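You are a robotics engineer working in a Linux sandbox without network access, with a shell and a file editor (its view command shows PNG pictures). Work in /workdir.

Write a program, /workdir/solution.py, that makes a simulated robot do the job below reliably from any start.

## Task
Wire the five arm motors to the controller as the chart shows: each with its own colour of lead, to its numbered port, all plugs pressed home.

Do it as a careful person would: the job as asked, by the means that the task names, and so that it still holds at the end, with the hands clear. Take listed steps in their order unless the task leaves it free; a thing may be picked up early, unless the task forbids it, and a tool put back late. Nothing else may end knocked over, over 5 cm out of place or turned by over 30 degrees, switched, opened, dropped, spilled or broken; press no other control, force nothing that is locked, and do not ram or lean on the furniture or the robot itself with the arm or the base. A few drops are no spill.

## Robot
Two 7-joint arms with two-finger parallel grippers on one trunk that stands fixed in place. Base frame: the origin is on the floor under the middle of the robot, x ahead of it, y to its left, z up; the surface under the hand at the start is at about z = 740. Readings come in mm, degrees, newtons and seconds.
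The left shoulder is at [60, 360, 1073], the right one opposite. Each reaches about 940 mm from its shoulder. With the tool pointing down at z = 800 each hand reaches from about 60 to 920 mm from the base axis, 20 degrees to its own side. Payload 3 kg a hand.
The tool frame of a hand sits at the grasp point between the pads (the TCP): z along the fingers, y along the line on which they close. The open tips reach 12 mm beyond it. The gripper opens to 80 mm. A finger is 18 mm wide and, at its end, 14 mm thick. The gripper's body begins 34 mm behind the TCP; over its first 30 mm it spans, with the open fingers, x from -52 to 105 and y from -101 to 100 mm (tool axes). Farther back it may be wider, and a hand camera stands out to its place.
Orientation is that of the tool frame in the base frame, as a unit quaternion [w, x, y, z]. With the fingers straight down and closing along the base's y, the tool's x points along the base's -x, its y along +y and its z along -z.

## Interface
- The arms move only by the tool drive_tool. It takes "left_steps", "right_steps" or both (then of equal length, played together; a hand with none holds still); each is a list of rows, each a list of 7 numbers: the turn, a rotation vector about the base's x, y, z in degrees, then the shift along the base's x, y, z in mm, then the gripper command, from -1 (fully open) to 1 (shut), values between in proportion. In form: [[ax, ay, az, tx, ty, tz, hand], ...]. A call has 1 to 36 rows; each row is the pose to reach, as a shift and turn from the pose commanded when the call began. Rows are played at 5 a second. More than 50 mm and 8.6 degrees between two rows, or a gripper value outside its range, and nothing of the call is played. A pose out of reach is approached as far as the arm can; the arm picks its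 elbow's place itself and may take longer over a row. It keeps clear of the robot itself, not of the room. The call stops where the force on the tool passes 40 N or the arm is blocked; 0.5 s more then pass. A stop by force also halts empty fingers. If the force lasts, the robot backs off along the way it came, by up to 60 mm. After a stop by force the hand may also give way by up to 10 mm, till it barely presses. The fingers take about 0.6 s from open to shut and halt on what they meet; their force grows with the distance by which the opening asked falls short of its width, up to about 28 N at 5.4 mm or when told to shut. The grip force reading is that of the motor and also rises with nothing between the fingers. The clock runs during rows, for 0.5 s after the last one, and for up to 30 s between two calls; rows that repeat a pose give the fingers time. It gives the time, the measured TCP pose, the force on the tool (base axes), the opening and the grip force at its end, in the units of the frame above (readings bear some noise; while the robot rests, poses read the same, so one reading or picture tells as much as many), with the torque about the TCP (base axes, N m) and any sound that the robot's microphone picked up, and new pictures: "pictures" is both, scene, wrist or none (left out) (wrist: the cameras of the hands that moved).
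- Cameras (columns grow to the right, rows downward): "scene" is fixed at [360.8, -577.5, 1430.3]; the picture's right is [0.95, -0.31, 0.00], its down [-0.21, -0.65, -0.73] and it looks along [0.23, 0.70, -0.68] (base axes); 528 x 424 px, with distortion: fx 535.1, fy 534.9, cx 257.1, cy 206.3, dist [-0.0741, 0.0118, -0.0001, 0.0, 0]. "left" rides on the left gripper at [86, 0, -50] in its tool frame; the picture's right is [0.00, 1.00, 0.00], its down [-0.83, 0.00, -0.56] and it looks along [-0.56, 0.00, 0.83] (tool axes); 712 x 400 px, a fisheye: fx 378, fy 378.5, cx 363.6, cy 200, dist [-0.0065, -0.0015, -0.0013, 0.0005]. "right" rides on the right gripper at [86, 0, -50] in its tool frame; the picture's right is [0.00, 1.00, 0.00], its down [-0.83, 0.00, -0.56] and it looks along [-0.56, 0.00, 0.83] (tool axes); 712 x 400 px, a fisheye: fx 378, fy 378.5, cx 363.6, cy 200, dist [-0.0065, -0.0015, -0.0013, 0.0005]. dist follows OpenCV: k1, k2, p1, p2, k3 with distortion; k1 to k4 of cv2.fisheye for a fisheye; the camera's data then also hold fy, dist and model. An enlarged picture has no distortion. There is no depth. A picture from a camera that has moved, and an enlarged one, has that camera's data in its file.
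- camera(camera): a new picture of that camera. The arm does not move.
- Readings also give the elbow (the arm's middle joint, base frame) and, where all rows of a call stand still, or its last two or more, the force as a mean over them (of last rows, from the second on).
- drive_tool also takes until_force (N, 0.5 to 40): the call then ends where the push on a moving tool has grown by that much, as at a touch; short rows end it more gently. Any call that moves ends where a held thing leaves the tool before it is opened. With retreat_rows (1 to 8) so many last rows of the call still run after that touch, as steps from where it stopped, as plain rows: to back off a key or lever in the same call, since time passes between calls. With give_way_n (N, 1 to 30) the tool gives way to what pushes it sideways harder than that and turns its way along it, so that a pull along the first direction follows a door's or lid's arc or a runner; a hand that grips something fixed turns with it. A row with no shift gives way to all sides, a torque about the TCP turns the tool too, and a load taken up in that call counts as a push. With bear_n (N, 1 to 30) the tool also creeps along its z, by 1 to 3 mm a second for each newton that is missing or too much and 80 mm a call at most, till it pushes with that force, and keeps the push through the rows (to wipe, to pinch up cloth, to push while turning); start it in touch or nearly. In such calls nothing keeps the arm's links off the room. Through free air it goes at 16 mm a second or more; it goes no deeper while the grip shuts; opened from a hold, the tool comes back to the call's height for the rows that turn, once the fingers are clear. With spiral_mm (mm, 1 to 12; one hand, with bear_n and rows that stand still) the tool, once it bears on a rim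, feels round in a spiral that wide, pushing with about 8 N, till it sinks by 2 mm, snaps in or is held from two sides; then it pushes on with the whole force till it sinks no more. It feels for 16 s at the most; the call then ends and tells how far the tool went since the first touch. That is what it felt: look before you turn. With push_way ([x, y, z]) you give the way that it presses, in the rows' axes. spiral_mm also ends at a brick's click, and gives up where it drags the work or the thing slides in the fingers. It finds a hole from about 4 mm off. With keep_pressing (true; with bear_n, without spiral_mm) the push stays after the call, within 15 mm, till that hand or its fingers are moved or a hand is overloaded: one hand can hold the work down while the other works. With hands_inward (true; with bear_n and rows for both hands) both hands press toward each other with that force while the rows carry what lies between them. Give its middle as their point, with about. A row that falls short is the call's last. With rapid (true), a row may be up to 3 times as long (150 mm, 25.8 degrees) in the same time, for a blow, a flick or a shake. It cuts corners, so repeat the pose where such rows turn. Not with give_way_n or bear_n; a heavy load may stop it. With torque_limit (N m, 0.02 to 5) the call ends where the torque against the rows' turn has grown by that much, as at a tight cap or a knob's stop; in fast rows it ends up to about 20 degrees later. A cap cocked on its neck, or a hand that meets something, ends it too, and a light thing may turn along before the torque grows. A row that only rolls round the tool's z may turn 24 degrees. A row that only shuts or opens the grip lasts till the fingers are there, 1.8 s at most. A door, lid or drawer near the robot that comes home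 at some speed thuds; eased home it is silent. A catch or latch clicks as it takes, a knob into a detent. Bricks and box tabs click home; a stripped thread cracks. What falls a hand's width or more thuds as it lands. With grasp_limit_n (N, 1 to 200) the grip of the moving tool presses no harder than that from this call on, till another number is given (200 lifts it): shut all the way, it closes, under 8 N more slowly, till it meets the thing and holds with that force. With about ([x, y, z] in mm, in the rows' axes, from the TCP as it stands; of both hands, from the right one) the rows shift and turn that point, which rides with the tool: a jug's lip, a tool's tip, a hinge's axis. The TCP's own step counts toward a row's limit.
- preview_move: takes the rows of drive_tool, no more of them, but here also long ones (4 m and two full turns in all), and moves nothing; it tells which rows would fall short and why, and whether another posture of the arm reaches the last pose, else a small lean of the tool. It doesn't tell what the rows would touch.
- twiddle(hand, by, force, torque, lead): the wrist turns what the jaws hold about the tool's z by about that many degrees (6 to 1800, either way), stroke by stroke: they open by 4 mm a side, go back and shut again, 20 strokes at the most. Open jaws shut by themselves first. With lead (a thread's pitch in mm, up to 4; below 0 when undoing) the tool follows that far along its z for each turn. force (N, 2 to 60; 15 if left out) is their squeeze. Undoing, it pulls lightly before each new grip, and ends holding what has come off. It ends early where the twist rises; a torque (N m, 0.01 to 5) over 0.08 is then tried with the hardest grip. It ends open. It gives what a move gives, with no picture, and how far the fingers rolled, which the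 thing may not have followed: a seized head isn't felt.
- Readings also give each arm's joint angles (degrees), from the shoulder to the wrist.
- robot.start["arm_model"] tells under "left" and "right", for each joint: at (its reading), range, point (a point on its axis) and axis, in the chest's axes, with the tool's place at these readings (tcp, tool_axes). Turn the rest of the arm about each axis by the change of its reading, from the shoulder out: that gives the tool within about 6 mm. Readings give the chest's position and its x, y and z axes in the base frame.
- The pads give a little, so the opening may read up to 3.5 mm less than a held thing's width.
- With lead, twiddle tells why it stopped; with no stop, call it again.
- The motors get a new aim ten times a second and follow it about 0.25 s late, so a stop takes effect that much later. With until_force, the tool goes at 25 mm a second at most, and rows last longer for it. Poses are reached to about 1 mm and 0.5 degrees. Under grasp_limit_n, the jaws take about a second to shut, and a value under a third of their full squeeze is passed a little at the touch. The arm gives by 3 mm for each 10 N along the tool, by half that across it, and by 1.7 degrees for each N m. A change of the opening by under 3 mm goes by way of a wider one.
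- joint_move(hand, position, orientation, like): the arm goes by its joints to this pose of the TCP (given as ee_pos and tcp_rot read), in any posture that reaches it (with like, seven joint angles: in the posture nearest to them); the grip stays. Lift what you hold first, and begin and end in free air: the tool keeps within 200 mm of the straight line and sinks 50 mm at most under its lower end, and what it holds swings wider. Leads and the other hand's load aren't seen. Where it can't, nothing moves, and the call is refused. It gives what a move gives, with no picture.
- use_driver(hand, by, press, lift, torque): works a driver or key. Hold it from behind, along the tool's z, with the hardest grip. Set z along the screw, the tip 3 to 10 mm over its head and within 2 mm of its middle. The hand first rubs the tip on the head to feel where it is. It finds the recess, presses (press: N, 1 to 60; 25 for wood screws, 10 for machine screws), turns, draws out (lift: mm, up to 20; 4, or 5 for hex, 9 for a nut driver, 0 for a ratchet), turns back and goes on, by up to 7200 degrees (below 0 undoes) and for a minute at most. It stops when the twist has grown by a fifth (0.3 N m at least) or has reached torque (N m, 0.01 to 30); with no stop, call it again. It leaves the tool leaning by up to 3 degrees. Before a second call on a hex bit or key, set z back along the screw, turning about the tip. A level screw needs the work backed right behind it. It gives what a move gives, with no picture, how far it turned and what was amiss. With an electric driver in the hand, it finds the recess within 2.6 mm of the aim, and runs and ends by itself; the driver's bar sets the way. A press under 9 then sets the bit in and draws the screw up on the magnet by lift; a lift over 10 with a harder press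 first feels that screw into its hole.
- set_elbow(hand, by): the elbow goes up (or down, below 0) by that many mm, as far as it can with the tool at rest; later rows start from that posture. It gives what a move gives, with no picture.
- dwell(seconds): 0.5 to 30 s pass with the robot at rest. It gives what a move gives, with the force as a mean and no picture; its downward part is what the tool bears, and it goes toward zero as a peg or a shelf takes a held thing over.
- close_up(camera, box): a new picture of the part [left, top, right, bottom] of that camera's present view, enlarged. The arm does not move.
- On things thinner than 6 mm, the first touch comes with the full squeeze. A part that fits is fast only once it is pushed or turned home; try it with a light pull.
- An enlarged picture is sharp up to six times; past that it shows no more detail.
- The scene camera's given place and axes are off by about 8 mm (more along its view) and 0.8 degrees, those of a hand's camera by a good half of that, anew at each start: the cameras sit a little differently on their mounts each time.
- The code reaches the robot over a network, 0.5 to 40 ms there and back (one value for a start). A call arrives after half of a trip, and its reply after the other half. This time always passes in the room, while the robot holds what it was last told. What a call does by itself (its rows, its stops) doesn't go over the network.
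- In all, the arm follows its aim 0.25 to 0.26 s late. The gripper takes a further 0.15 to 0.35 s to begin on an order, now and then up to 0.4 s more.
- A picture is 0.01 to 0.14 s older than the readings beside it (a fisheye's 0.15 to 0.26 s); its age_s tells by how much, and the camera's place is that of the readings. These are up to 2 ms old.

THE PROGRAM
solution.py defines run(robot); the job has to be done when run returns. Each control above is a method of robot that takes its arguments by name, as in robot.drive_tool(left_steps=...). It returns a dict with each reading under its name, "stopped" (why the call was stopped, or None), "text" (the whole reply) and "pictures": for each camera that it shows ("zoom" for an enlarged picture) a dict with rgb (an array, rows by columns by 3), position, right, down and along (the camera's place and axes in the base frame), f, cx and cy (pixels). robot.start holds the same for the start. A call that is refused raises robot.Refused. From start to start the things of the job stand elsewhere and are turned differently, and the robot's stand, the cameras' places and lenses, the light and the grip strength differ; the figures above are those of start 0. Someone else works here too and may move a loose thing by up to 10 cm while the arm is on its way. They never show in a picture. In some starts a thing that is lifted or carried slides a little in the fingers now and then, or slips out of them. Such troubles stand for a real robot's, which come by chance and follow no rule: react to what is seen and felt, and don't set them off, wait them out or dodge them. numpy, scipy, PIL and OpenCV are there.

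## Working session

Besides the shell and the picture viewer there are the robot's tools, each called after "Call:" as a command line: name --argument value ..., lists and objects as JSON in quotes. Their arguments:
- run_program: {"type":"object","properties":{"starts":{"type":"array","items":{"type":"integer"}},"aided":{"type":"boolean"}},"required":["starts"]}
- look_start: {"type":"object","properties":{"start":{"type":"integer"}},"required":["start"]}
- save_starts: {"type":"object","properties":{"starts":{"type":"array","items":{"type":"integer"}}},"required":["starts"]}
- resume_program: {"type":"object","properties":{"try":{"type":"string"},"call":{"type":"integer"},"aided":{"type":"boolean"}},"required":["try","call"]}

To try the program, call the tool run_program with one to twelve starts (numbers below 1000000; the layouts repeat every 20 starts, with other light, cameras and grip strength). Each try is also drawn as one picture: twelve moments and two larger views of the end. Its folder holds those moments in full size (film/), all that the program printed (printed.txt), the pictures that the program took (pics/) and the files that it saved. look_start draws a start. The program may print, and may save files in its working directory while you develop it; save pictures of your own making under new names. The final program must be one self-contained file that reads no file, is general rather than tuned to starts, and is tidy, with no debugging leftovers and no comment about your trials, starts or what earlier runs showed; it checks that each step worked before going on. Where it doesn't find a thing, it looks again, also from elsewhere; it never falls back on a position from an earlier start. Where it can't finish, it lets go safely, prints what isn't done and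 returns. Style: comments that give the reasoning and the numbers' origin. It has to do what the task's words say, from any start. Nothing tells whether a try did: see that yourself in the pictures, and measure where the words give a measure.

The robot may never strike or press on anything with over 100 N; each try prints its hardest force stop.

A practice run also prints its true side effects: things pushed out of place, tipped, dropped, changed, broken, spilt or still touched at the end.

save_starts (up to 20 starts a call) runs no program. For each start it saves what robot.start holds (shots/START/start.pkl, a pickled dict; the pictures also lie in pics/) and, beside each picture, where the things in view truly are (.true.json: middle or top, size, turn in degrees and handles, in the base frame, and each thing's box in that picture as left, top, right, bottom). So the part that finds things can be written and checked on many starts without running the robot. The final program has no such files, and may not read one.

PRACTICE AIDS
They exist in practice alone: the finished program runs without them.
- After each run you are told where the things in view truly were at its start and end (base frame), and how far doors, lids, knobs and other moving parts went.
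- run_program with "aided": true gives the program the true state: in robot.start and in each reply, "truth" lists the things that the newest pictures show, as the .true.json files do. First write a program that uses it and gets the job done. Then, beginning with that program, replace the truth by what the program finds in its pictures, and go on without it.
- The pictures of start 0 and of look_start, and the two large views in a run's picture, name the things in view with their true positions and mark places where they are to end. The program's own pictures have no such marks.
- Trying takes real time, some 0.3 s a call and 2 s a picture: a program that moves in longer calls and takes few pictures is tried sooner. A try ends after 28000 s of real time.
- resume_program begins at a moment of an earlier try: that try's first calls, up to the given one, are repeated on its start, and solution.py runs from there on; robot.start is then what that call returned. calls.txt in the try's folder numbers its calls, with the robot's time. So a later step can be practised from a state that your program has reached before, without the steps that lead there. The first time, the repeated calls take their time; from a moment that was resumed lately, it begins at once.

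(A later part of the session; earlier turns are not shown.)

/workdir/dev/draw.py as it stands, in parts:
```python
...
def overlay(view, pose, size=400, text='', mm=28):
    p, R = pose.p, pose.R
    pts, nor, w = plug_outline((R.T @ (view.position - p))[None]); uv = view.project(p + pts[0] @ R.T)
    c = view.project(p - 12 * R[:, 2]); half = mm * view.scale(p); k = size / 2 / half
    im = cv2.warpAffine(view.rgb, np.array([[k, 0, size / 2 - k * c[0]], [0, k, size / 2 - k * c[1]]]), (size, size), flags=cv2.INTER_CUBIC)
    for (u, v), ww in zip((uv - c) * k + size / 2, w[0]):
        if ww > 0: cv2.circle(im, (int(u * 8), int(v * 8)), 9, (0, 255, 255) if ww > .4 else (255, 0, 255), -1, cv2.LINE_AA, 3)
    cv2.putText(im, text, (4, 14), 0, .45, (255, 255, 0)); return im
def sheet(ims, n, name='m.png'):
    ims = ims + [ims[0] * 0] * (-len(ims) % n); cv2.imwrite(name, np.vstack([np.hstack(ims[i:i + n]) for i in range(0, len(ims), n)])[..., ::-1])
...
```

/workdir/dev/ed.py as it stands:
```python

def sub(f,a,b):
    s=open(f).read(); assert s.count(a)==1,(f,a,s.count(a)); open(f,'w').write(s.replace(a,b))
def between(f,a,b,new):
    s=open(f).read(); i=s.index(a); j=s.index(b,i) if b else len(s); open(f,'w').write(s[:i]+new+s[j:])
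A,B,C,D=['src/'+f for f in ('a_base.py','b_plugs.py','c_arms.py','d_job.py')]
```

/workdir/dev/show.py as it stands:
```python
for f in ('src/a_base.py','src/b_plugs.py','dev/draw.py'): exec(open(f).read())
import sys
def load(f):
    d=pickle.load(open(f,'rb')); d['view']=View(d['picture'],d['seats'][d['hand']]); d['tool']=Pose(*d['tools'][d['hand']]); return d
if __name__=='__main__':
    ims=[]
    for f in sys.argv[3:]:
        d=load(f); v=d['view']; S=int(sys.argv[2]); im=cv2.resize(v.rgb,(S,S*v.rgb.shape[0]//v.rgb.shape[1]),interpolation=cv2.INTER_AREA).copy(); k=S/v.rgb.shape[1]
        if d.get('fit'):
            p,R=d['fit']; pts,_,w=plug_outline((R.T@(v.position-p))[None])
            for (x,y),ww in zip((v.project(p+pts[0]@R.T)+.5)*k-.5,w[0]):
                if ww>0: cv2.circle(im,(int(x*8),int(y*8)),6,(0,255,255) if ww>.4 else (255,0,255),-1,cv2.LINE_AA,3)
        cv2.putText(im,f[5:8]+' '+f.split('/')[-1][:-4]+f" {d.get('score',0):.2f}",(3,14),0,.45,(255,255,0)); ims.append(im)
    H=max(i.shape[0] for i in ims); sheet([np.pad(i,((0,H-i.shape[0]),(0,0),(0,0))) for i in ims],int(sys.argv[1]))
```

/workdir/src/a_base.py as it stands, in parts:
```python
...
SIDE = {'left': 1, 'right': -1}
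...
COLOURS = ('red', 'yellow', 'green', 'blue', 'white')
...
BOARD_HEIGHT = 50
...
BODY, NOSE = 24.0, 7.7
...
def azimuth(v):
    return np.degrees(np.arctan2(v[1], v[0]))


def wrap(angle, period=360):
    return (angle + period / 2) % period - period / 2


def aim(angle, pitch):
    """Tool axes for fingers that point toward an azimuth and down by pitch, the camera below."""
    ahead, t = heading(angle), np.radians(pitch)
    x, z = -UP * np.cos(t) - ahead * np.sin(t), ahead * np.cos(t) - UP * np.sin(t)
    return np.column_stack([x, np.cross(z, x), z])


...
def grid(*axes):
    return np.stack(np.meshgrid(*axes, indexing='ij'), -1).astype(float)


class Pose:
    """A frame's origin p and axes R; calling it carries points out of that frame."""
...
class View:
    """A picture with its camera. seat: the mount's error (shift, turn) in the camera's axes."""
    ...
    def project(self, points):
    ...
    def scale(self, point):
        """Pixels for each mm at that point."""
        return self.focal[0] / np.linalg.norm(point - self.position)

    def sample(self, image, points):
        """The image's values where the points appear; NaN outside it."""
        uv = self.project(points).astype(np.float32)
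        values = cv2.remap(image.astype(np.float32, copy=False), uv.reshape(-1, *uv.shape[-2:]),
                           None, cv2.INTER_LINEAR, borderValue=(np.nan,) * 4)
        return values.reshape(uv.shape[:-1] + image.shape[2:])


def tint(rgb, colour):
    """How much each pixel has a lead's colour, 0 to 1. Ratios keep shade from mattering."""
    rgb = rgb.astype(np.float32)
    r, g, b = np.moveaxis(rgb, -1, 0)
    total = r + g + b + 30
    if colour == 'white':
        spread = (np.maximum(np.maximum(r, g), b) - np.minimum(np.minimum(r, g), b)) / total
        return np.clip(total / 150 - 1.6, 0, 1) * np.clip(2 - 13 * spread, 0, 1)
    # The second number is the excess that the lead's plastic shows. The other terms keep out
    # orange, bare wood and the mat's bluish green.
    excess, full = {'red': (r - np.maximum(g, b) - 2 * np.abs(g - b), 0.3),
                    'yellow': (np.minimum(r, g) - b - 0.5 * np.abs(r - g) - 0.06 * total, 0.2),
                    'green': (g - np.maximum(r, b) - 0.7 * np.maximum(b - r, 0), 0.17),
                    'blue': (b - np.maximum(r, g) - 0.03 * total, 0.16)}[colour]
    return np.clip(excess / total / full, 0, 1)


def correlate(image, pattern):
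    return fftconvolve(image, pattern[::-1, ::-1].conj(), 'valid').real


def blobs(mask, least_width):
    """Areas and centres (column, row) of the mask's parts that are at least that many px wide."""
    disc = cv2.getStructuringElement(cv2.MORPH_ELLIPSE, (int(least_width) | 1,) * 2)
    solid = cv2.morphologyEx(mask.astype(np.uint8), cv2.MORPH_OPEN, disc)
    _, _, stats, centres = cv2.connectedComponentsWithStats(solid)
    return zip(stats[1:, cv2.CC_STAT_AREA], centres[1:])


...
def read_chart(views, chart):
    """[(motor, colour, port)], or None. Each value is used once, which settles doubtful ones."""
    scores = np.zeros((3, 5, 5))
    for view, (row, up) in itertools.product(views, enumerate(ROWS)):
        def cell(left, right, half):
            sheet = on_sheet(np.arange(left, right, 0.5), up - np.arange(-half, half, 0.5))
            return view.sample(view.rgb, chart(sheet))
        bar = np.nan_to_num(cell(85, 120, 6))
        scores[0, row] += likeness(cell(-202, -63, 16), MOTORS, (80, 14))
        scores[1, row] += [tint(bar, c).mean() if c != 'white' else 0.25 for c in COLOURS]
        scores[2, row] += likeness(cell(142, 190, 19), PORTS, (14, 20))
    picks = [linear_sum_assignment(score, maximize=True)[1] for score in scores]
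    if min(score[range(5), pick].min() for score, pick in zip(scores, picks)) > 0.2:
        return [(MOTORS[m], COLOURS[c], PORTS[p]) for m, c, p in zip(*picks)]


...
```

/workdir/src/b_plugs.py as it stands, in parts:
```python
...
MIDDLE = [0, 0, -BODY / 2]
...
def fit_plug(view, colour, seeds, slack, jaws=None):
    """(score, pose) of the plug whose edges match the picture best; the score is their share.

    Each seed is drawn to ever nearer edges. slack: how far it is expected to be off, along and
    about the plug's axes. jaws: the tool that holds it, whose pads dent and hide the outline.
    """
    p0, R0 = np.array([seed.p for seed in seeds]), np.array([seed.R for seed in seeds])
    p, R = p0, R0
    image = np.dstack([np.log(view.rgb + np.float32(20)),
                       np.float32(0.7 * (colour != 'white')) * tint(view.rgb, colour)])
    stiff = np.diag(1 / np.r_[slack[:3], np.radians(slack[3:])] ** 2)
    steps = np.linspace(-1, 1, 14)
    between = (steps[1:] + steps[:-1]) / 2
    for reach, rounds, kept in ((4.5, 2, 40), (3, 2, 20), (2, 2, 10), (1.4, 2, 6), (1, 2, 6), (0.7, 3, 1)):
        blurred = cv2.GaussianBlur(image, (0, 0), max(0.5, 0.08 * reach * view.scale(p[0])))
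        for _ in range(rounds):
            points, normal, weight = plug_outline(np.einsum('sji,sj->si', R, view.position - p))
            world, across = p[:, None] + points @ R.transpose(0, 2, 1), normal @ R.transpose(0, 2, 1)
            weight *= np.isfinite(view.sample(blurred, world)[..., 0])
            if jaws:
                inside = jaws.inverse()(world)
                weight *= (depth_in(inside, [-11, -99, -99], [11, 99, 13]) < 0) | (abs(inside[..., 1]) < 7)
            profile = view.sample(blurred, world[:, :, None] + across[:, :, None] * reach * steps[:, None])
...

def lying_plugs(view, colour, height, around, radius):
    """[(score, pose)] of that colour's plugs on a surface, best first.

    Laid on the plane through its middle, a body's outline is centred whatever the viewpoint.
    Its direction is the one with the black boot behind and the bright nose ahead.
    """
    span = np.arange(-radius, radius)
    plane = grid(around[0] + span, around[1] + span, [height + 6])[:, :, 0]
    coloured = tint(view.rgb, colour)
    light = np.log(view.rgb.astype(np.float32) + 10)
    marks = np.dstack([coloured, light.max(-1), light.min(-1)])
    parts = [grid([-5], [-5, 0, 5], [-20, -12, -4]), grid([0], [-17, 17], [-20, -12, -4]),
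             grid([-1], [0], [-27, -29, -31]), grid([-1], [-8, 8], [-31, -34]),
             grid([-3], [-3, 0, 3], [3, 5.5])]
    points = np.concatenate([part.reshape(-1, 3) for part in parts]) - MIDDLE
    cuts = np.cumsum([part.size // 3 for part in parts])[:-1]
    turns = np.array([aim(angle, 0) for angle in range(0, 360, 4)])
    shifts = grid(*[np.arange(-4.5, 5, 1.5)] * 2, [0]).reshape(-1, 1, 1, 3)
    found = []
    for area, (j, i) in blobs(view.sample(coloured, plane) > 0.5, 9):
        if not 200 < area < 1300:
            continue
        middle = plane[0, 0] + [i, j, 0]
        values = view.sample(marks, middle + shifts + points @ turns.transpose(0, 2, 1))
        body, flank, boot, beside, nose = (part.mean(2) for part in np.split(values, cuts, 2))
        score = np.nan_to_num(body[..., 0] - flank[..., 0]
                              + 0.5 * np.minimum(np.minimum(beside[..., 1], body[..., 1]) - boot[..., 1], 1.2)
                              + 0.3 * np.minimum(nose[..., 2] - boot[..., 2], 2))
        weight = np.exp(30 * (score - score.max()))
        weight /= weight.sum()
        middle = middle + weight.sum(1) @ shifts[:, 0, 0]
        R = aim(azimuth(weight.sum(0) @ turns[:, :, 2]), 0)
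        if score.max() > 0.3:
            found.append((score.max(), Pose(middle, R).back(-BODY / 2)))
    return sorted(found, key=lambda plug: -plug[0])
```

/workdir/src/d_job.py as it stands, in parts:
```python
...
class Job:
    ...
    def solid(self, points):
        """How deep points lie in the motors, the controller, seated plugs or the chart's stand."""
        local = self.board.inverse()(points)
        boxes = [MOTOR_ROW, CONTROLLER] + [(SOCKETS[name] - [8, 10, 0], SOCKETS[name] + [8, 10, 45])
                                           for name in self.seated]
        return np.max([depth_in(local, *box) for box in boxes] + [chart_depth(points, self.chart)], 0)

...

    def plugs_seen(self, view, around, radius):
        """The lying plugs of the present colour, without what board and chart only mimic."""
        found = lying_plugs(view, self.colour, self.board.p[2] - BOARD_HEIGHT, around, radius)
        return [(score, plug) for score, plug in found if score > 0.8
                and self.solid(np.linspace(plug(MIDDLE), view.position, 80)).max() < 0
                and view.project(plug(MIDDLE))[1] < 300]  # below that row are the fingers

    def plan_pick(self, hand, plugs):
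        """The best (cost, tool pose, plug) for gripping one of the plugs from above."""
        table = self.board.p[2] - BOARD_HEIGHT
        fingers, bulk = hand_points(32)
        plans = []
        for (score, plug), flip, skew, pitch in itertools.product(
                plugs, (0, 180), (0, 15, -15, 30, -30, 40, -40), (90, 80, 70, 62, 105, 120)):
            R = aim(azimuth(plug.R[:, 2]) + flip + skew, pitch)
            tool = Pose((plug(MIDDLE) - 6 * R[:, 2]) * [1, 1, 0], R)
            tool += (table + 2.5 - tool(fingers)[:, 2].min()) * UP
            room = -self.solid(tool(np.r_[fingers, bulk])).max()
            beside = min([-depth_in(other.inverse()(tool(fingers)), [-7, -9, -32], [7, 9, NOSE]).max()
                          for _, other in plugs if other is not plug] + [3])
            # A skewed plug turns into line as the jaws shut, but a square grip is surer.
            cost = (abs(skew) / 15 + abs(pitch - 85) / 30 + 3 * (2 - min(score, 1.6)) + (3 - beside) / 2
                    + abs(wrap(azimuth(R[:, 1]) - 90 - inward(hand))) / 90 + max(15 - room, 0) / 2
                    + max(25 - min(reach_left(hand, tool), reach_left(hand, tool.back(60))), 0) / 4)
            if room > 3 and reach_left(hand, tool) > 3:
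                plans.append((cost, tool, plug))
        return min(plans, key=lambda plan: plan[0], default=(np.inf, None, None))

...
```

View /workdir/m.png

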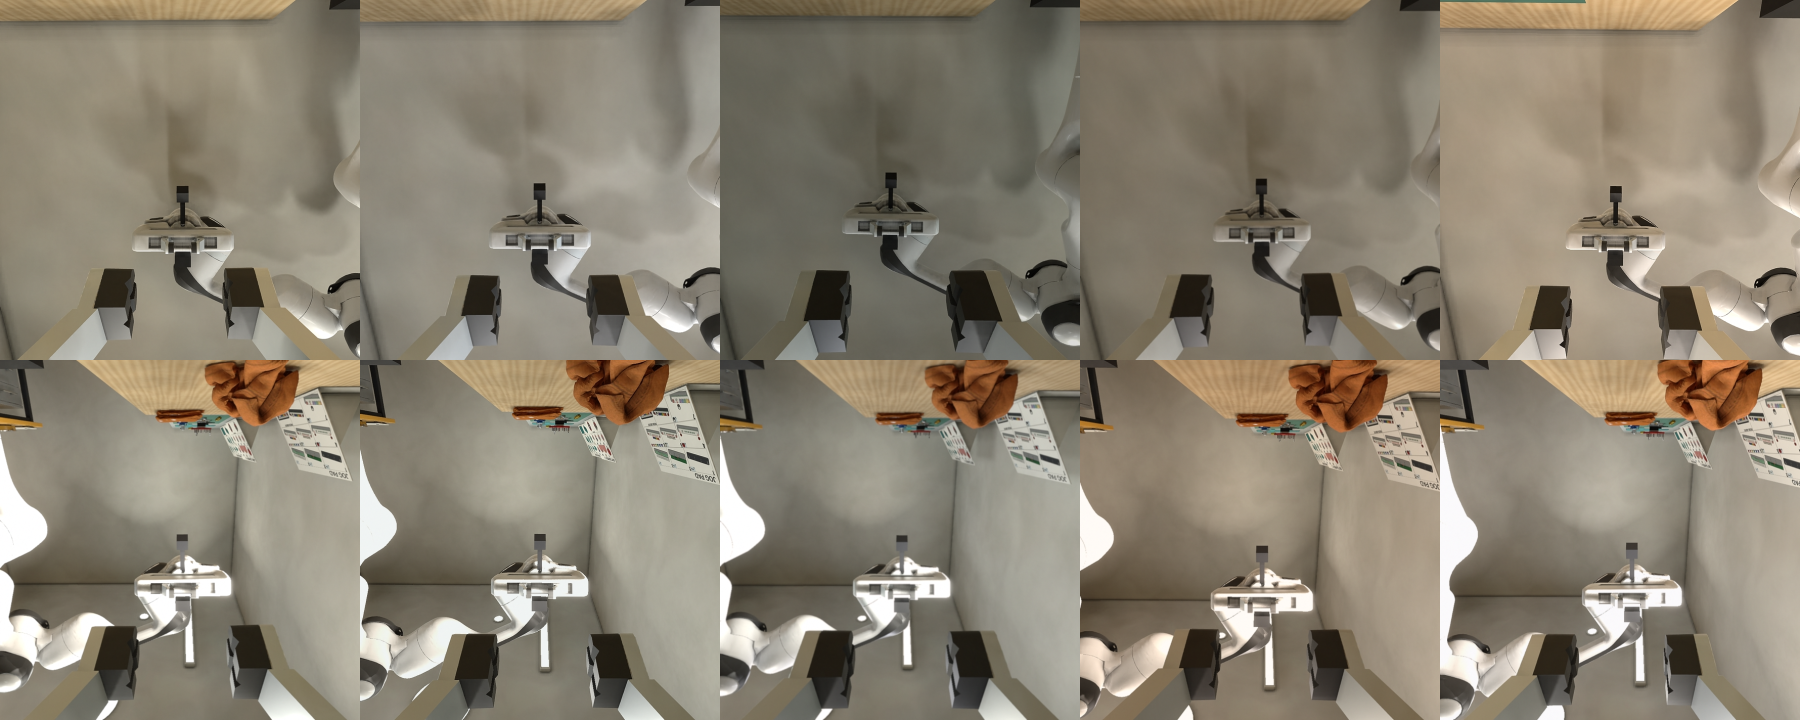

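View /workdir/m2.png

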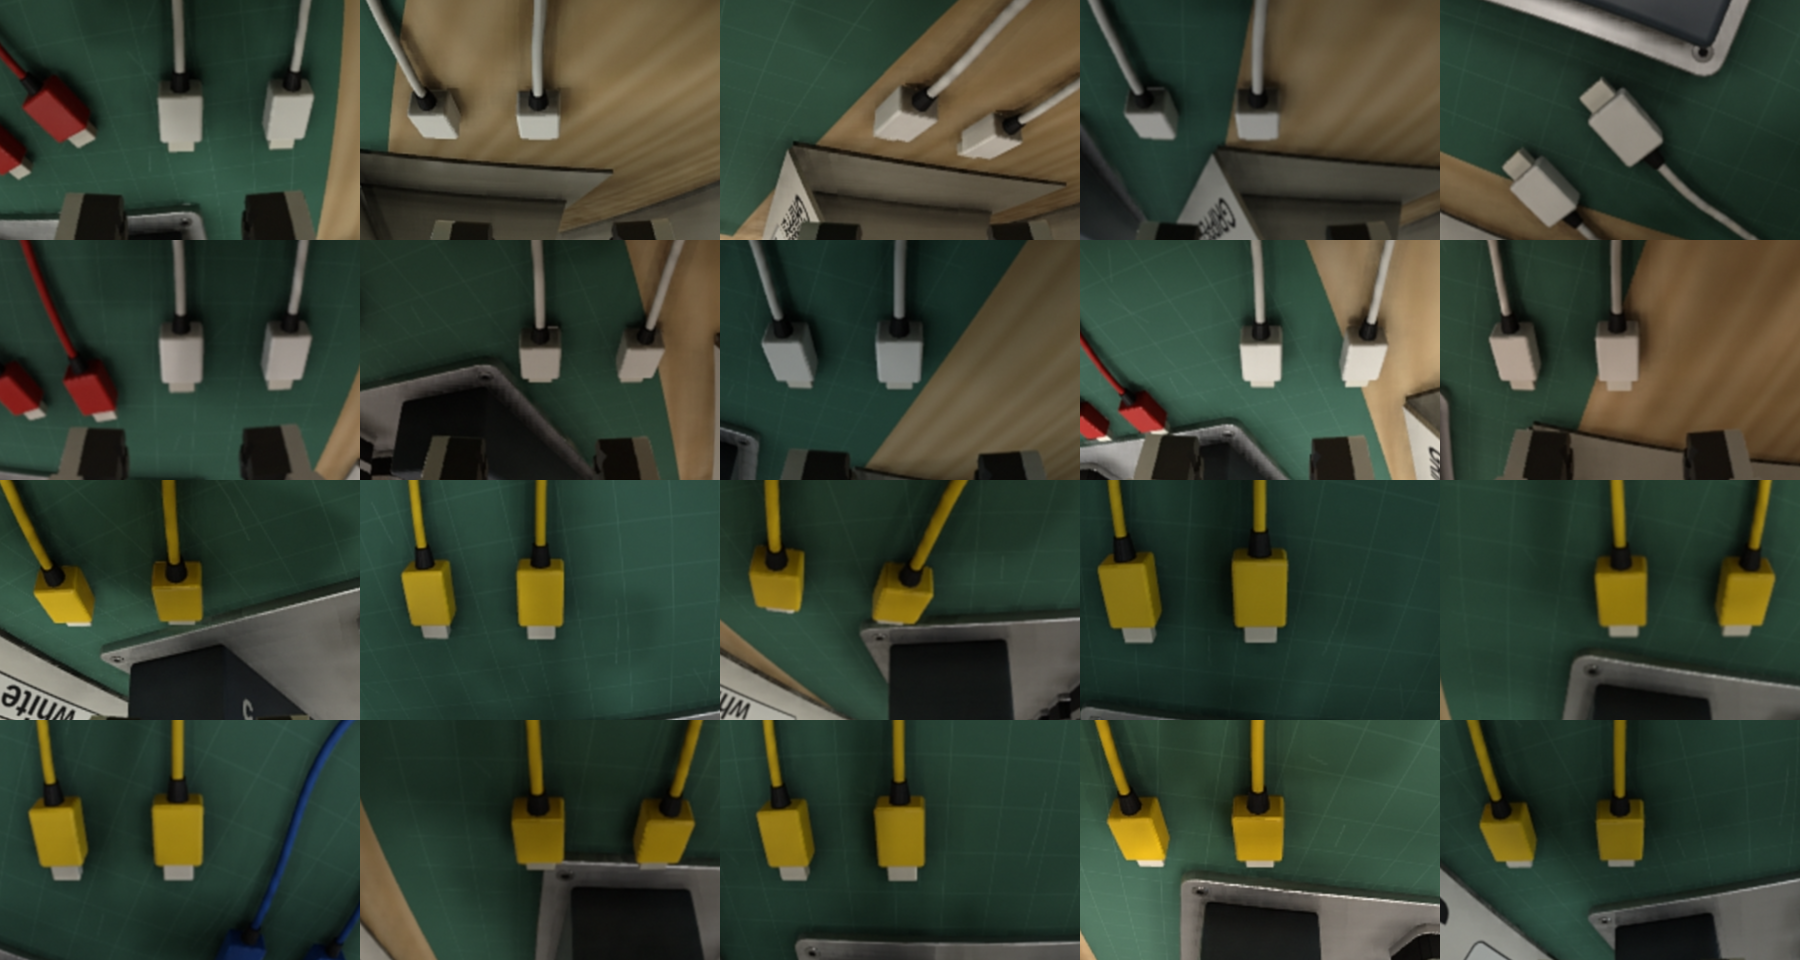

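```bash
cd /workdir; cat > dev/t7.py <<'EOF'
for f in ('src/a_base.py','src/b_plugs.py','src/c_arms.py','src/d_job.py','dev/draw.py'): exec(open(f).read())
import sys
def load(f):
    d=pickle.load(open(f,'rb')); d['view']=View(d['picture'],d['seats'][d['hand']]); d['tool']=Pose(*d['tools'][d['hand']]); return d
job=Job.__new__(Job); job.seated={}; ims=[]; stats={}
for f in sorted(sum((glob.glob(a) for a in sys.argv[1:]),[])):
    d=load(f); job.board=Pose(*d['board']); job.chart=Pose(*d['chart']); v=d['view']; far='far' in f or d.get('radius',0)>200
    for c in (('red','green','white') if d['hand']=='left' else ('yellow','blue')) if 'far' in f else (d['colour'],):
        job.colour=c; t0=time.process_time()
        F=job.plugs_seen(v,job.board([50,150*SIDE[d['hand']],0]) if far else d['around'],330 if far else 130); dt=time.process_time()-t0
        T=[t for t in d['truth'] if t['name']==c+' plug' and t['centre'][2]<760]; out=[]; bad=False
        for s,q in F:
            t=min(T,key=lambda t:np.linalg.norm(q([0,0,-8])-t['centre'])) if T else None; e=(q([0,0,-8])-t['centre'])@q.R if t else np.ones(3)*99
            if np.linalg.norm(e)>15: out.append(f'FALSE {s:.2f} {q.p.round()}'); bad=True; ims.append(overlay(v,q,200,f'{f[14:16]} {c} F {s:.2f}',45)); continue
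            dy=wrap(azimuth(q.R[:,2])-(t['yaw']-90*SIDE[d['hand']])); stats.setdefault((far,c),[]).append((s,e[1],e[2],dy,dt))
            out.append(f'{s:.2f} e {e[1]:.0f} {e[2]:.0f} y {dy:.0f}')
            if abs(dy)>15 or np.linalg.norm(e)>5: bad=True; ims.append(overlay(v,q,200,f'{f[14:16]} {c} {s:.2f}',45))
        if bad or len(F)!=len(T): print(f[5:],c,len(T),out)
for k,s in stats.items(): s=np.array(s); print(k,len(s),'min score %.2f'%s[:,0].min(),'mean',s[:,1:].mean(0),'max',abs(s[:,1:]).max(0))
if ims: sheet(ims[:36],9)
EOF
python3 dev/t7.py 'runs/015*/*far*.pkl' 'runs/015*/*near*.pkl' 'runs/013*/*lying*.pkl'
```

```text
013_start0/014_lying_white.pkl white 2 []
013_start0/016_lying_white.pkl white 2 ['1.77 e -1 6 y -4', 'FALSE 1.42 [654. 203. 746.]', '1.38 e 2 -5 y -175']
013_start0/060_lying_green.pkl green 2 []
015_start22/013_far_None.pkl white 2 ['2.17 e -0 -1 y 5', '2.14 e 1 0 y 3', 'FALSE 0.84 [499. 358. 746.]', 'FALSE 0.81 [502. 278. 746.]']
015_start22/016_near_white.pkl white 2 ['1.55 e -2 7 y -12', '1.48 e -5 9 y -22']
015_start23/016_near_white.pkl white 2 ['1.91 e -1 4 y 6', '1.90 e 2 3 y 16', 'FALSE 1.51 [849.   9. 746.]']
015_start24/013_far_None.pkl white 2 ['2.06 e -1 1 y -0', '1.72 e -0 0 y 0', 'FALSE 1.00 [494. 224. 746.]']
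015_start24/016_near_white.pkl white 2 ['FALSE 1.37 [795.  59. 746.]', '1.32 e -1 7 y -2', '1.30 e -2 8 y -9']
015_start27/016_near_white.pkl white 2 ['1.84 e 2 3 y -0', '1.82 e 2 5 y -0']
(True, 'white') 22 min score 1.72 mean [-1.1  0.5  2.2  0.4] max [2.5 1.5 9.5 0.6]
(False, 'white') 24 min score 1.30 mean [ -0.3   3.3 -10.1   0.2] max [  4.9   8.8 175.    0.3]
(True, 'green') 22 min score 1.40 mean [ 0.8 -0.2 -1.8  0.2] max [2.7 1.8 4.2 0.3]
(False, 'green') 2 min score 1.57 mean [-0.1  1.2 -4.8  0.2] max [0.1 1.4 7.5 0.2]
(True, 'red') 20 min score 1.83 mean [-0.9 -0.  -2.3  0.2] max [2.7 2.  6.8 0.2]
(True, 'yellow') 20 min score 1.77 mean [ 0.2  0.2 -0.2  0.2] max [2.2 2.5 5.  0.3]
(True, 'blue') 20 min score 1.77 mean [-1.4 -0.9  3.   0.2] max [3.6 3.2 5.1 0.3]
(False, 'yellow') 20 min score 1.87 mean [0.1 0.1 0.2 0.2] max [2.4 2.  7.4 0.2]
```

```bash
cd /workdir; cp src/b_plugs.py /tmp/b_old.py; cp src/a_base.py /tmp/a_old.py; cat > dev/e1.py <<'EOF'
exec(open('dev/ed.py').read())
sub(B,"""        blurred = cv2.GaussianBlur(image""","""        reach = max(reach, 3.5 / view.scale(p[0]))  # an edge is some 3 px wide
        blurred = cv2.GaussianBlur(image""")
between(B,"def lying_plugs(",None,'''def lying_plugs(view, colour, height, around, radius):
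    """[(score, pose)] of that colour's plugs on a surface, best first.

    Laid on the plane through its middle, a body's blob is centred whatever the viewpoint.
    Its direction is the one with the black boot behind. Edges then confirm and refine it.
    """
    span = np.arange(-radius, radius)
    plane = grid(around[0] + span, around[1] + span, [height + 6])[:, :, 0]
    light = np.log(view.rgb.astype(np.float32) + 10)
    if colour == 'white':
        # Whatever the exposure and cast, its weakest channel is far above mat's and wood's.
        flat = np.nan_to_num(view.sample(light.min(-1), plane))
        coloured = cv2.morphologyEx(flat, cv2.MORPH_TOPHAT, np.ones((35, 35))) / 0.7
    else:
        coloured = view.sample(tint(view.rgb, colour), plane)
    parts = [grid([-5], [-5, 0, 5], [-20, -12, -4]), grid([-2], [0], [-27, -29, -31]),
             grid([-2], [-8, 8], [-31, -34])]
    found = []
    for area, (j, i) in blobs(coloured > 0.5, 9):
        if not 200 < area < 1500:
            continue
        seeds = [Pose(plane[0, 0] + [i, j, 0], aim(angle, 0)).back(back - BODY / 2)
                 for angle in range(0, 360, 20) for back in (0, 4)]
        score, plug = fit_plug(view, colour, seeds, [0.5, 8, 8, 20, 2, 2])
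        body, boot, beside = (view.sample(light.max(-1), plug(part.reshape(-1, 3))).mean() for part in parts)
        print('   ',round(score,2),round(body-boot,2),round(beside-boot,2),plug.p.round())
        found.append((score+1, plug))
    return sorted(found, key=lambda plug: -plug[0])
''')
EOF
python3 dev/e1.py; python3 dev/t7.py 'runs/015_start2[2348]/*far*.pkl' 'runs/015_start2[2348]/*near*.pkl' 'runs/013*/*lying*.pkl' 2>&1 | cut -c1-220 | tail -150
```

```text
    0.21 0.09 0.0 [822.  95. 746.]
    0.31 0.35 0.42 [925. 105. 746.]
013_start0/018_lying_white.pkl white 2 ['1.63 e -0 -0 y 0', 'FALSE 1.26 [699. 197. 746.]', 'FALSE 1.21 [754. 176. 746.]']
    0.51 1.16 1.11 [512. 271. 746.]
    0.4 1.24 0.68 [553. 286. 746.]
    0.38 0.05 0.31 [ 892. -111.  746.]
013_start0/060_lying_green.pkl green 2 []
    0.53 1.11 0.77 [513. 270. 746.]
    0.46 1.17 0.46 [553. 285. 746.]
    0.62 1.32 0.56 [629. 245. 746.]
    0.59 1.41 0.61 [670. 229. 746.]
    0.68 1.09 1.11 [489. 235. 746.]
    0.54 1.11 0.55 [533. 239. 746.]
    0.44 nan nan [504. 379. 746.]
    0.36 -0.02 -0.34 [ 492. -108.  746.]
    0.59 1.16 0.61 [533. 239. 746.]
    0.49 -0.11 0.27 [ 571. -133.  746.]
    0.33 -0.3 -0.34 [711. 197. 746.]
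    0.39 0.12 0.04 [680. -80. 746.]
    0.41 0.02 -0.09 [680.  -6. 746.]
    0.28 0.03 0.0 [687. 396. 746.]
    0.35 0.13 0.07 [703. 149. 746.]
    0.36 0.85 0.66 [722. -25. 746.]
    0.65 1.67 1.23 [822. 183. 746.]
    0.67 1.64 1.17 [862. 200. 746.]
015_start22/013_far_None.pkl white 2 ['1.67 e -0 -2 y -2', '1.65 e 1 -2 y -1', 'FALSE 1.59 [533. 239. 746.]', 'FALSE 1.44 [504. 379. 746.]', 'FALSE 1.33 [711. 197. 746.]', 'FALSE 1.28 [687. 396. 746.]']
    0.66 1.39 0.47 [ 653. -197.  746.]
    0.64 1.6 0.68 [ 697. -204.  746.]
    0.65 1.23 1.15 [ 430. -130.  746.]
    0.62 1.27 1.21 [ 467. -105.  746.]
    0.39 -0.45 -0.31 [789. 292. 746.]
    0.7 2.0 1.12 [822. 180. 746.]
    0.58 1.97 1.31 [863. 198. 746.]
015_start22/016_near_white.pkl white 2 ['1.70 e 0 0 y -2', '1.58 e -1 0 y -1', 'FALSE 1.39 [789. 292. 746.]']
    0.77 1.72 0.78 [ 652. -197.  746.]
    0.75 1.58 0.67 [ 696. -204.  746.]
    0.58 1.2 0.38 [673. 180. 746.]
    0.61 1.41 0.59 [715. 168. 746.]
    0.65 1.1 1.17 [540. 171. 746.]
    0.47 0.98 0.6 [583. 176. 746.]
    0.39 0.01 0.14 [ 996. -216.  746.]
    0.51 0.04 0.27 [ 495. -192.  746.]
    0.32 0.15 -0.05 [ 535. -215.  746.]
    0.52 0.99 0.6 [583. 176. 746.]
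    0.64 -0.7 -0.9 [639.  68. 746.]
    0.32 -0.43 -0.37 [761.  96. 746.]
    0.36 0.28 0.12 [ 730. -176.  746.]
    0.42 0.39 0.3 [ 729. -106.  746.]
    0.31 0.19 0.09 [752.  49. 746.]
    0.34 0.42 0.45 [772. -96. 746.]
    0.72 1.54 1.11 [864. 127. 746.]
    0.75 1.4 0.86 [908. 129. 746.]
015_start23/013_far_None.pkl white 2 ['1.75 e -1 -2 y -1', '1.72 e -1 -2 y -1', 'FALSE 1.52 [583. 176. 746.]', 'FALSE 1.32 [761.  96. 746.]']
    0.56 1.6 0.63 [ 759. -244.  746.]
    0.54 1.28 0.31 [ 801. -260.  746.]
    0.46 1.15 1.2 [ 512. -199.  746.]
    0.49 1.09 1.05 [ 549. -222.  746.]
    0.3 -0.19 -0.18 [ 965. -111.  746.]
    0.27 0.03 -0.64 [851.   9. 746.]
    0.26 -0.08 -0.44 [848. 167. 746.]
    0.67 1.79 0.82 [865. 126. 746.]
    0.68 1.51 0.18 [908. 129. 746.]
    0.25 -0.14 -0.13 [877. 258. 746.]
015_start23/016_near_white.pkl white 2 ['1.68 e -1 -2 y -0', '1.67 e -0 -1 y -0', 'FALSE 1.27 [851.   9. 746.]', 'FALSE 1.26 [848. 167. 746.]', 'FALSE 1.25 [877. 258. 746.]']
    0.59 1.68 0.6 [ 759. -244.  746.]
    0.65 1.76 0.85 [ 800. -259.  746.]
    0.42 1.18 0.42 [630. 183. 746.]
    0.46 1.21 0.44 [675. 180. 746.]
    0.42 0.47 -0.05 [520. 214. 746.]
    0.42 1.1 0.57 [564. 208. 746.]
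    0.32 -0.19 0.04 [ 915. -190.  746.]
    0.54 1.11 0.56 [564. 207. 746.]
    0.58 -0.53 -0.7 [563. 118. 746.]
    0.19 -0.1 -0.16 [655. 343. 746.]
    0.32 -0.34 -0.36 [711. 145. 746.]
    0.39 0.32 -0.46 [678.  81. 746.]
    0.45 0.1 -0.03 [ 681. -127.  746.]
    0.43 0.33 -0.02 [679. -59. 746.]
    0.41 0.31 -0.08 [679.  10. 746.]
    0.35 0.4 0.36 [720. -54. 746.]
    0.43 -0.19 -0.24 [ 758. -150.  746.]
    0.54 1.57 0.54 [766. 157. 746.]
    0.47 1.47 1.06 [810. 165. 746.]
    0.47 0.0 -0.6 [ 839. -111.  746.]
    0.33 0.4 0.08 [ 843. -102.  746.]
    0.28 -0.13 -0.09 [861. -41. 746.]
    0.34 0.16 0.55 [851. -28. 746.]
    0.28 0.03 0.37 [854.   5. 746.]
    0.27 -0.0 -0.03 [ 886. -174.  746.]
    0.37 0.45 0.17 [915. -90. 746.]
015_start24/013_far_None.pkl white 2 ['FALSE 1.54 [564. 207. 746.]', '1.54 e 0 0 y 1', '1.47 e -0 -1 y 0', 'FALSE 1.32 [711. 145. 746.]', 'FALSE 1.19 [655. 343. 746.]']
    0.59 1.61 0.69 [ 651. -231.  746.]
    0.62 1.5 0.54 [ 694. -224.  746.]
    0.62 1.25 1.14 [ 464. -191.  746.]
    0.64 1.21 1.09 [ 506. -203.  746.]
    0.25 -0.61 0.09 [685. 148. 746.]
    0.64 1.96 0.7 [766. 157. 746.]
    0.18 -0.2 0.08 [777. 254. 746.]
    0.24 0.06 -0.0 [774. 184. 746.]
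    0.25 -0.04 -0.01 [791.  80. 746.]
    0.45 0.3 -0.29 [805. 154. 746.]
015_start24/016_near_white.pkl white 2 ['1.64 e -0 0 y -2', '1.45 e -2 11 y -15', 'FALSE 1.25 [685. 148. 746.]', 'FALSE 1.25 [791.  80. 746.]', 'FALSE 1.24 [774. 184. 746.]', 'FALSE 1.18 [777. 254. 746.]']
    0.76 1.54 0.45 [ 651. -231.  746.]
    0.75 1.67 0.68 [ 695. -225.  746.]
    0.54 1.2 0.46 [685. 161. 746.]
    0.55 1.22 0.47 [727. 152. 746.]
    0.53 1.01 1.11 [464.  55. 746.]
    0.59 1.17 1.26 [506.  46. 746.]
    0.35 0.06 0.3 [ 974. -216.  746.]
    0.32 0.16 -0.02 [ 484. -208.  746.]
    0.26 -0.03 -0.08 [507.  88. 746.]
    0.28 0.04 -0.21 [ 546. -199.  746.]
    0.42 -0.03 0.37 [ 637. -231.  746.]
    0.33 -0.35 -0.43 [760.  94. 746.]
    0.37 0.04 -0.11 [ 729. -177.  746.]
    0.43 0.38 0.26 [ 730. -109.  746.]
    0.39 0.02 -0.07 [728. -38. 746.]
    0.32 0.16 0.06 [751.  49. 746.]
    0.34 0.36 0.36 [ 768. -101.  746.]
    0.67 1.58 0.55 [790. 180. 746.]
    0.65 1.35 0.33 [830. 197. 746.]
    0.53 0.83 -0.37 [ 838. -167.  746.]
    0.44 -0.01 -0.08 [856. -98. 746.]
    0.41 -0.11 -0.29 [ 879. -190.  746.]
    0.34 0.0 -0.51 [ 903. -186.  746.]
    0.33 0.38 0.17 [ 919. -115.  746.]
    0.39 0.37 0.88 [909. -62. 746.]
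    0.39 0.6 0.23 [ 974. -120.  746.]
    0.33 0.28 0.28 [972. -89. 746.]
015_start28/013_far_None.pkl white 2 ['1.67 e -1 0 y 0', '1.65 e -1 0 y -0', 'FALSE 1.33 [760.  94. 746.]', 'FALSE 1.26 [507.  88. 746.]']
    0.57 1.51 0.54 [ 725. -271.  746.]
    0.57 1.48 0.48 [ 769. -270.  746.]
    0.55 1.17 1.23 [ 516. -198.  746.]
    0.56 1.09 0.68 [ 559. -186.  746.]
    0.29 -0.02 -0.07 [753. 234. 746.]
    0.69 1.67 0.15 [790. 181. 746.]
    0.25 -0.03 -0.07 [800.  80. 746.]
    0.33 -0.01 -0.06 [930.  70. 746.]
    0.29 -0.66 -0.78 [910. 104. 746.]
015_start28/016_near_white.pkl white 2 ['1.69 e -1 -0 y -1', 'FALSE 1.29 [753. 234. 746.]']
    0.67 1.6 0.52 [ 724. -270.  746.]
    0.69 1.64 0.66 [ 768. -269.  746.]
(True, 'white') 10 min score 1.47 mean [-0.6 -0.8 -0.2  4.5] max [1.4 2.3 1.8 5.4]
(False, 'white') 10 min score 1.45 mean [-0.8  1.2 -2.1  1.6] max [ 2.2 10.8 15.4  2.3]
(True, 'green') 10 min score 1.40 mean [-0.6 -1.3  0.6  1. ] max [2.5 2.1 9.1 1.3]
(False, 'green') 2 min score 1.46 mean [-0.4  0.4  0.1  0.5] max [0.5 0.7 0.9 0.5]
(True, 'red') 8 min score 1.42 mean [-1.  -1.3  0.4  0.7] max [1.2 2.1 2.  0.9]
(True, 'yellow') 8 min score 1.54 mean [-0.1 -0.2 -0.   0.7] max [0.6 1.2 1.4 1. ]
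(True, 'blue') 8 min score 1.46 mean [-0.9 -1.7  1.1  0.7] max [2.3 2.7 2.4 1.1]
(False, 'yellow') 8 min score 1.59 mean [ 0.2 -0.1  0.1  0.7] max [0.8 0.7 0.6 0.8]
```

```bash
cd /workdir; cat > dev/e1.py <<'EOF'
exec(open('dev/ed.py').read())
between(A,"def tint(","def correlate(",'''def tint(rgb, colour):
    """How much each pixel has a lead's colour, 0 to 1. Ratios keep shade from mattering."""
    r, g, b = np.moveaxis(rgb.astype(np.float32), -1, 0)
    total = r + g + b + 30
    # The second number is the excess that the lead's plastic shows. The other terms keep out
    # orange, bare wood and the mat's bluish green. White is what has no other colour.
    excess, full = {'red': (r - np.maximum(g, b) - 2 * np.abs(g - b), 0.3),
                    'yellow': (np.minimum(r, g) - b - 0.5 * np.abs(r - g) - 0.06 * total, 0.2),
                    'green': (g - np.maximum(r, b) - 0.7 * np.maximum(b - r, 0), 0.17),
                    'blue': (b - np.maximum(r, g) - 0.03 * total, 0.16),
                    'white': (total, 4)}[colour]
    return np.clip(excess / total / full, 0, 1)


''')
sub(A,"[tint(bar, c).mean() if c != 'white' else 0.25 for c in COLOURS]","[tint(bar, colour).mean() for colour in COLOURS]")
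sub(B,'''np.dstack([np.log(view.rgb + np.float32(20)),
                       np.float32(0.7 * (colour != 'white')) * tint(view.rgb, colour)])''','''np.dstack([np.log(view.rgb + np.float32(20)), 0.7 * tint(view.rgb, colour)])''')
between(B,"def lying_plugs(",None,'''def lying_plugs(view, colour, plane):
    """[(score, pose)] of that colour's plugs whose middles lie in a level 1 mm grid, best first.

    Laid on that plane, a body's blob is centred whatever the viewpoint. White is brighter than
    mat and wood in its weakest channel, at a level that depends on the exposure.
    """
    flat, levels = ((view.sample(view.rgb.min(-1), plane), (55, 72, 94, 122, 158, 205)) if colour == 'white'
                    else (view.sample(tint(view.rgb, colour), plane), (0.3, 0.55)))
    middles, found = [], []
    for level in levels:
        for area, (j, i) in blobs(flat > level, 9):
            if 200 < area < 1300 and all(np.hypot(i - k, j - m) > 4 for k, m in middles):
                middles.append((i, j))
    for i, j in middles:
        seeds = [Pose(plane[int(i), int(j)], aim(angle, 0)).back(back - BODY / 2)
                 for angle in range(0, 360, 20) for back in (0, 4)]
        score, plug = fit_plug(view, colour, seeds, [0.5, 8, 8, 20, 2, 2])
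        body = view.sample(view.rgb, plug(grid([-6], [-4, 0, 4], [-18, -12, -6]))).mean((0, 1, 2))
        boot = view.sample(view.rgb, plug(grid([-2], [0], [-27, -29, -31]))).mean((0, 1, 2))
        # The black boot reflects a third of what a coloured body does, a fifth of a white one.
        if (score > 0.35 and max(COLOURS, key=lambda other: tint(body, other)) == colour
                and body.max() + 10 > (3.2 if colour == 'white' else 2.1) * (boot.max() + 10)):
            found.append((score, plug))
    found.sort(key=lambda plug: -plug[0])
    return [(score, plug) for k, (score, plug) in enumerate(found)
            if all(np.linalg.norm(plug(MIDDLE) - other(MIDDLE)) > 12 for _, other in found[:k])]
''')
between(D,"    def plugs_seen(","    def plan_pick",'''    def plugs_seen(self, view, around, radius):
        """The present colour's plugs on the table; board and chart, which mimic them, are left out."""
        span = np.arange(-radius, radius)
        plane = grid(around[0] + span, around[1] + span, [self.board.p[2] - BOARD_HEIGHT + 6])[:, :, 0]
        coarse = np.linspace(plane[::5, ::5], view.position, 40)
        hidden = cv2.resize(self.solid(coarse).max(0), plane.shape[:2]) > 2
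        plane[hidden | (view.project(plane)[..., 1] > 300)] = np.nan  # below that row are the fingers
        return lying_plugs(view, self.colour, plane)

''')
EOF
python3 dev/e1.py; python3 dev/t7.py 'runs/015_*/*far*.pkl' 'runs/015_*/*near*.pkl' 'runs/013*/*lying*.pkl' 2>&1 | cut -c1-220 | tail -50
```

```text
013_start0/014_lying_white.pkl white 2 []
013_start0/060_lying_green.pkl green 2 []
015_start24/013_far_None.pkl green 2 ['0.41 e -0 -2 y -1']
015_start24/016_near_white.pkl white 2 []
015_start30/013_far_None.pkl green 2 []
015_start30/016_near_white.pkl white 2 ['0.71 e -0 -1 y -1']
(True, 'white') 22 min score 0.48 mean [-0.6 -0.2  0.4  3.2] max [2.2 2.4 2.7 6.7]
(False, 'white') 21 min score 0.55 mean [-0.3  0.9 -0.2  1.2] max [1.2 4.9 1.9 2.5]
(True, 'green') 19 min score 0.39 mean [-0.6 -1.2 -0.5  1.4] max [2.1 2.1 1.9 3.9]
(False, 'green') 2 min score 0.46 mean [-0.4  0.3  0.1  1. ] max [0.5 0.6 0.8 1. ]
(True, 'red') 20 min score 0.43 mean [-0.7 -0.9  0.3  1.2] max [1.5 2.1 2.4 1.8]
(True, 'yellow') 20 min score 0.43 mean [-0.4 -0.8  0.3  1.2] max [1.4 2.9 1.7 1.6]
(True, 'blue') 20 min score 0.47 mean [-0.8 -1.9  1.   0.8] max [2.9 3.9 3.1 1.2]
(False, 'yellow') 20 min score 0.56 mean [ 0.  -0.8  0.1  0.5] max [0.8 2.4 0.7 0.6]
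```

```bash
cd /workdir; cp src/b_plugs.py /tmp/b_keep.py; sed -i 's/^        # The black boot reflects.*/        print("    ",round(score,2),plug.p.round(),body.round(),boot.round())\n&/' src/b_plugs.py; python3 dev/t7.py 'runs/015_start24/*near_w*.pkl' 'runs/015_start30/*near_w*.pkl' 'runs/015_start28/*near_w*.pkl'  'runs/015_start24/013*far*.pkl' 'runs/015_start30/013*far*.pkl' | cut -c1-200; cp /tmp/b_keep.py src/b_plugs.py; python3 dev/show.py 2 900 runs/015_start{24,30}/013*far*.pkl runs/015_start{24,30}/*near_w*.pkl
```

```text
     0.43 [630. 183. 746.] [134.  44.  43.] [32. 22. 21.]
     0.46 [675. 180. 746.] [129.  36.  33.] [31. 20. 20.]
     0.43 [519. 214. 746.] [ 63. 102.  66.] [48. 60. 42.]
     0.41 [564. 208. 746.] [ 61. 101.  65.] [20. 25. 21.]
015_start24/013_far_None.pkl green 2 ['0.41 e -0 -2 y -1']
     0.55 [519. 214. 746.] [ 63. 102.  66.] [44. 56. 39.]
     0.32 [516. 320. 746.] [84. 94. 70.] [nan nan nan]
     0.41 [564. 204. 746.] [ 67. 103.  69.] [19. 28. 20.]
     0.54 [767. 157. 746.] [159. 158. 153.] [24. 24. 22.]
     0.48 [810. 165. 746.] [152. 151. 146.] [27. 25. 21.]
     0.15 [819. 253. 746.] [118. 101.  72.] [89. 91. 80.]
     0.18 [835. 189. 746.] [118. 101.  73.] [108.  90.  61.]
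     0.13 [865. 264. 746.] [114.  98.  70.] [116.  99.  70.]
     0.29 [503. -25. 746.] [149. 128.  97.] [147. 126.  95.]
     0.4 [546.  29. 746.] [157. 158. 158.] [159. 159. 160.]
     0.35 [767. 158. 746.] [145. 145. 141.] [35. 48. 41.]
     0.25 [791.  79. 746.] [116. 116. 110.] [122. 122. 115.]
     0.12 [940. 233. 746.] [94. 79. 54.] [101.  86.  58.]
     0.5 [804. 149. 746.] [85. 78. 65.] [141. 141. 136.]
015_start24/016_near_white.pkl white 2 []
     0.34 [698.  97. 746.] [52. 54. 54.] [29. 30. 31.]
     0.7 [790. 181. 746.] [133. 137. 135.] [17. 18. 18.]
     0.55 [832. 193. 746.] [132. 136. 133.] [14. 15. 15.]
     0.52 [620. 118. 746.] [169.  53.  46.] [43. 27. 24.]
     0.5 [664. 114. 746.] [159.  43.  37.] [37. 25. 22.]
     0.45 [438.   3. 746.] [ 78. 122.  67.] [84. 71. 49.]
     0.47 [473.  29. 746.] [ 76. 119.  67.] [63. 55. 35.]
     0.09 [702. 296. 746.] [52. 77. 60.] [52. 77. 60.]
     0.22 [739.  50. 746.] [44. 65. 50.] [38. 56. 43.]
     0.14 [737.  17. 746.] [47. 69. 53.] [46. 70. 54.]
     0.38 [741. 267. 746.] [52. 72. 56.] [123. 121. 108.]
     0.24 [764. -71. 746.] [47. 69. 54.] [49. 72. 56.]
     0.24 [ 765. -116.  746.] [49. 71. 55.] [53. 78. 61.]
     0.26 [777. 194. 746.] [44. 65. 50.] [40. 57. 44.]
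     0.34 [784. 136. 746.] [47. 70. 54.] [38. 56. 43.]
     0.43 [781. 248. 746.] [51. 71. 54.] [48. 69. 52.]
015_start30/013_far_None.pkl green 2 []
     0.25 [639. 215. 746.] [56. 81. 64.] [56. 81. 64.]
     0.64 [763. 135. 746.] [196. 179. 163.] [34. 30. 25.]
     0.42 [800. 165. 746.] [182. 165. 149.] [130. 100.  68.]
     0.15 [859. 209. 746.] [138. 108.  74.] [133. 102.  66.]
     0.22 [883. 224. 746.] [138. 107.  72.] [139. 109.  75.]
     0.2 [939. 262. 746.] [136. 107.  74.] [134. 106.  72.]
     0.62 [804. 149. 746.] [190. 173. 157.] [46. 40. 34.]
     0.13 [348. 185. 746.] [199. 161. 121.] [200. 163. 123.]
     0.13 [367. 199. 746.] [200. 162. 123.] [200. 164. 125.]
     0.08 [395. 197. 746.] [201. 164. 127.] [188. 151. 113.]
     0.33 [778.  27. 746.] [160. 147. 132.] [161. 146. 132.]
     0.35 [779. -74. 746.] [153. 140. 126.] [159. 146. 131.]
     0.19 [617.  94. 746.] [191. 173. 162.] [183. 166. 155.]
     0.28 [693.  99. 746.] [62. 56. 52.] [171. 150. 132.]
     0.71 [763. 136. 746.] [175. 159. 144.] [27. 23. 20.]
     0.07 [824. 159. 746.] [113.  86.  55.] [112.  86.  56.]
     0.07 [934. 245. 746.] [123.  97.  65.] [105.  80.  48.]
     0.53 [806. 144. 746.] [167. 151. 135.] [47. 41. 36.]
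015_start30/016_near_white.pkl white 2 ['0.71 e -0 -1 y -1']
(True, 'red') 4 min score 0.43 mean [-0.9 -0.7 -0.5  1.6] max [1.  1.5 1.2 1.8]
(True, 'green') 1 min score 0.41 mean [-0.4 -1.5 -0.5  1. ] max [0.4 1.5 0.5 1. ]
(True, 'white') 4 min score 0.48 mean [-0.5  0.1  0.   4.2] max [1.2 0.7 0.7 4.7]
(False, 'white') 3 min score 0.55 mean [-0.5  1.2 -0.4  1.1] max [0.7 4.5 0.9 1.5]
```

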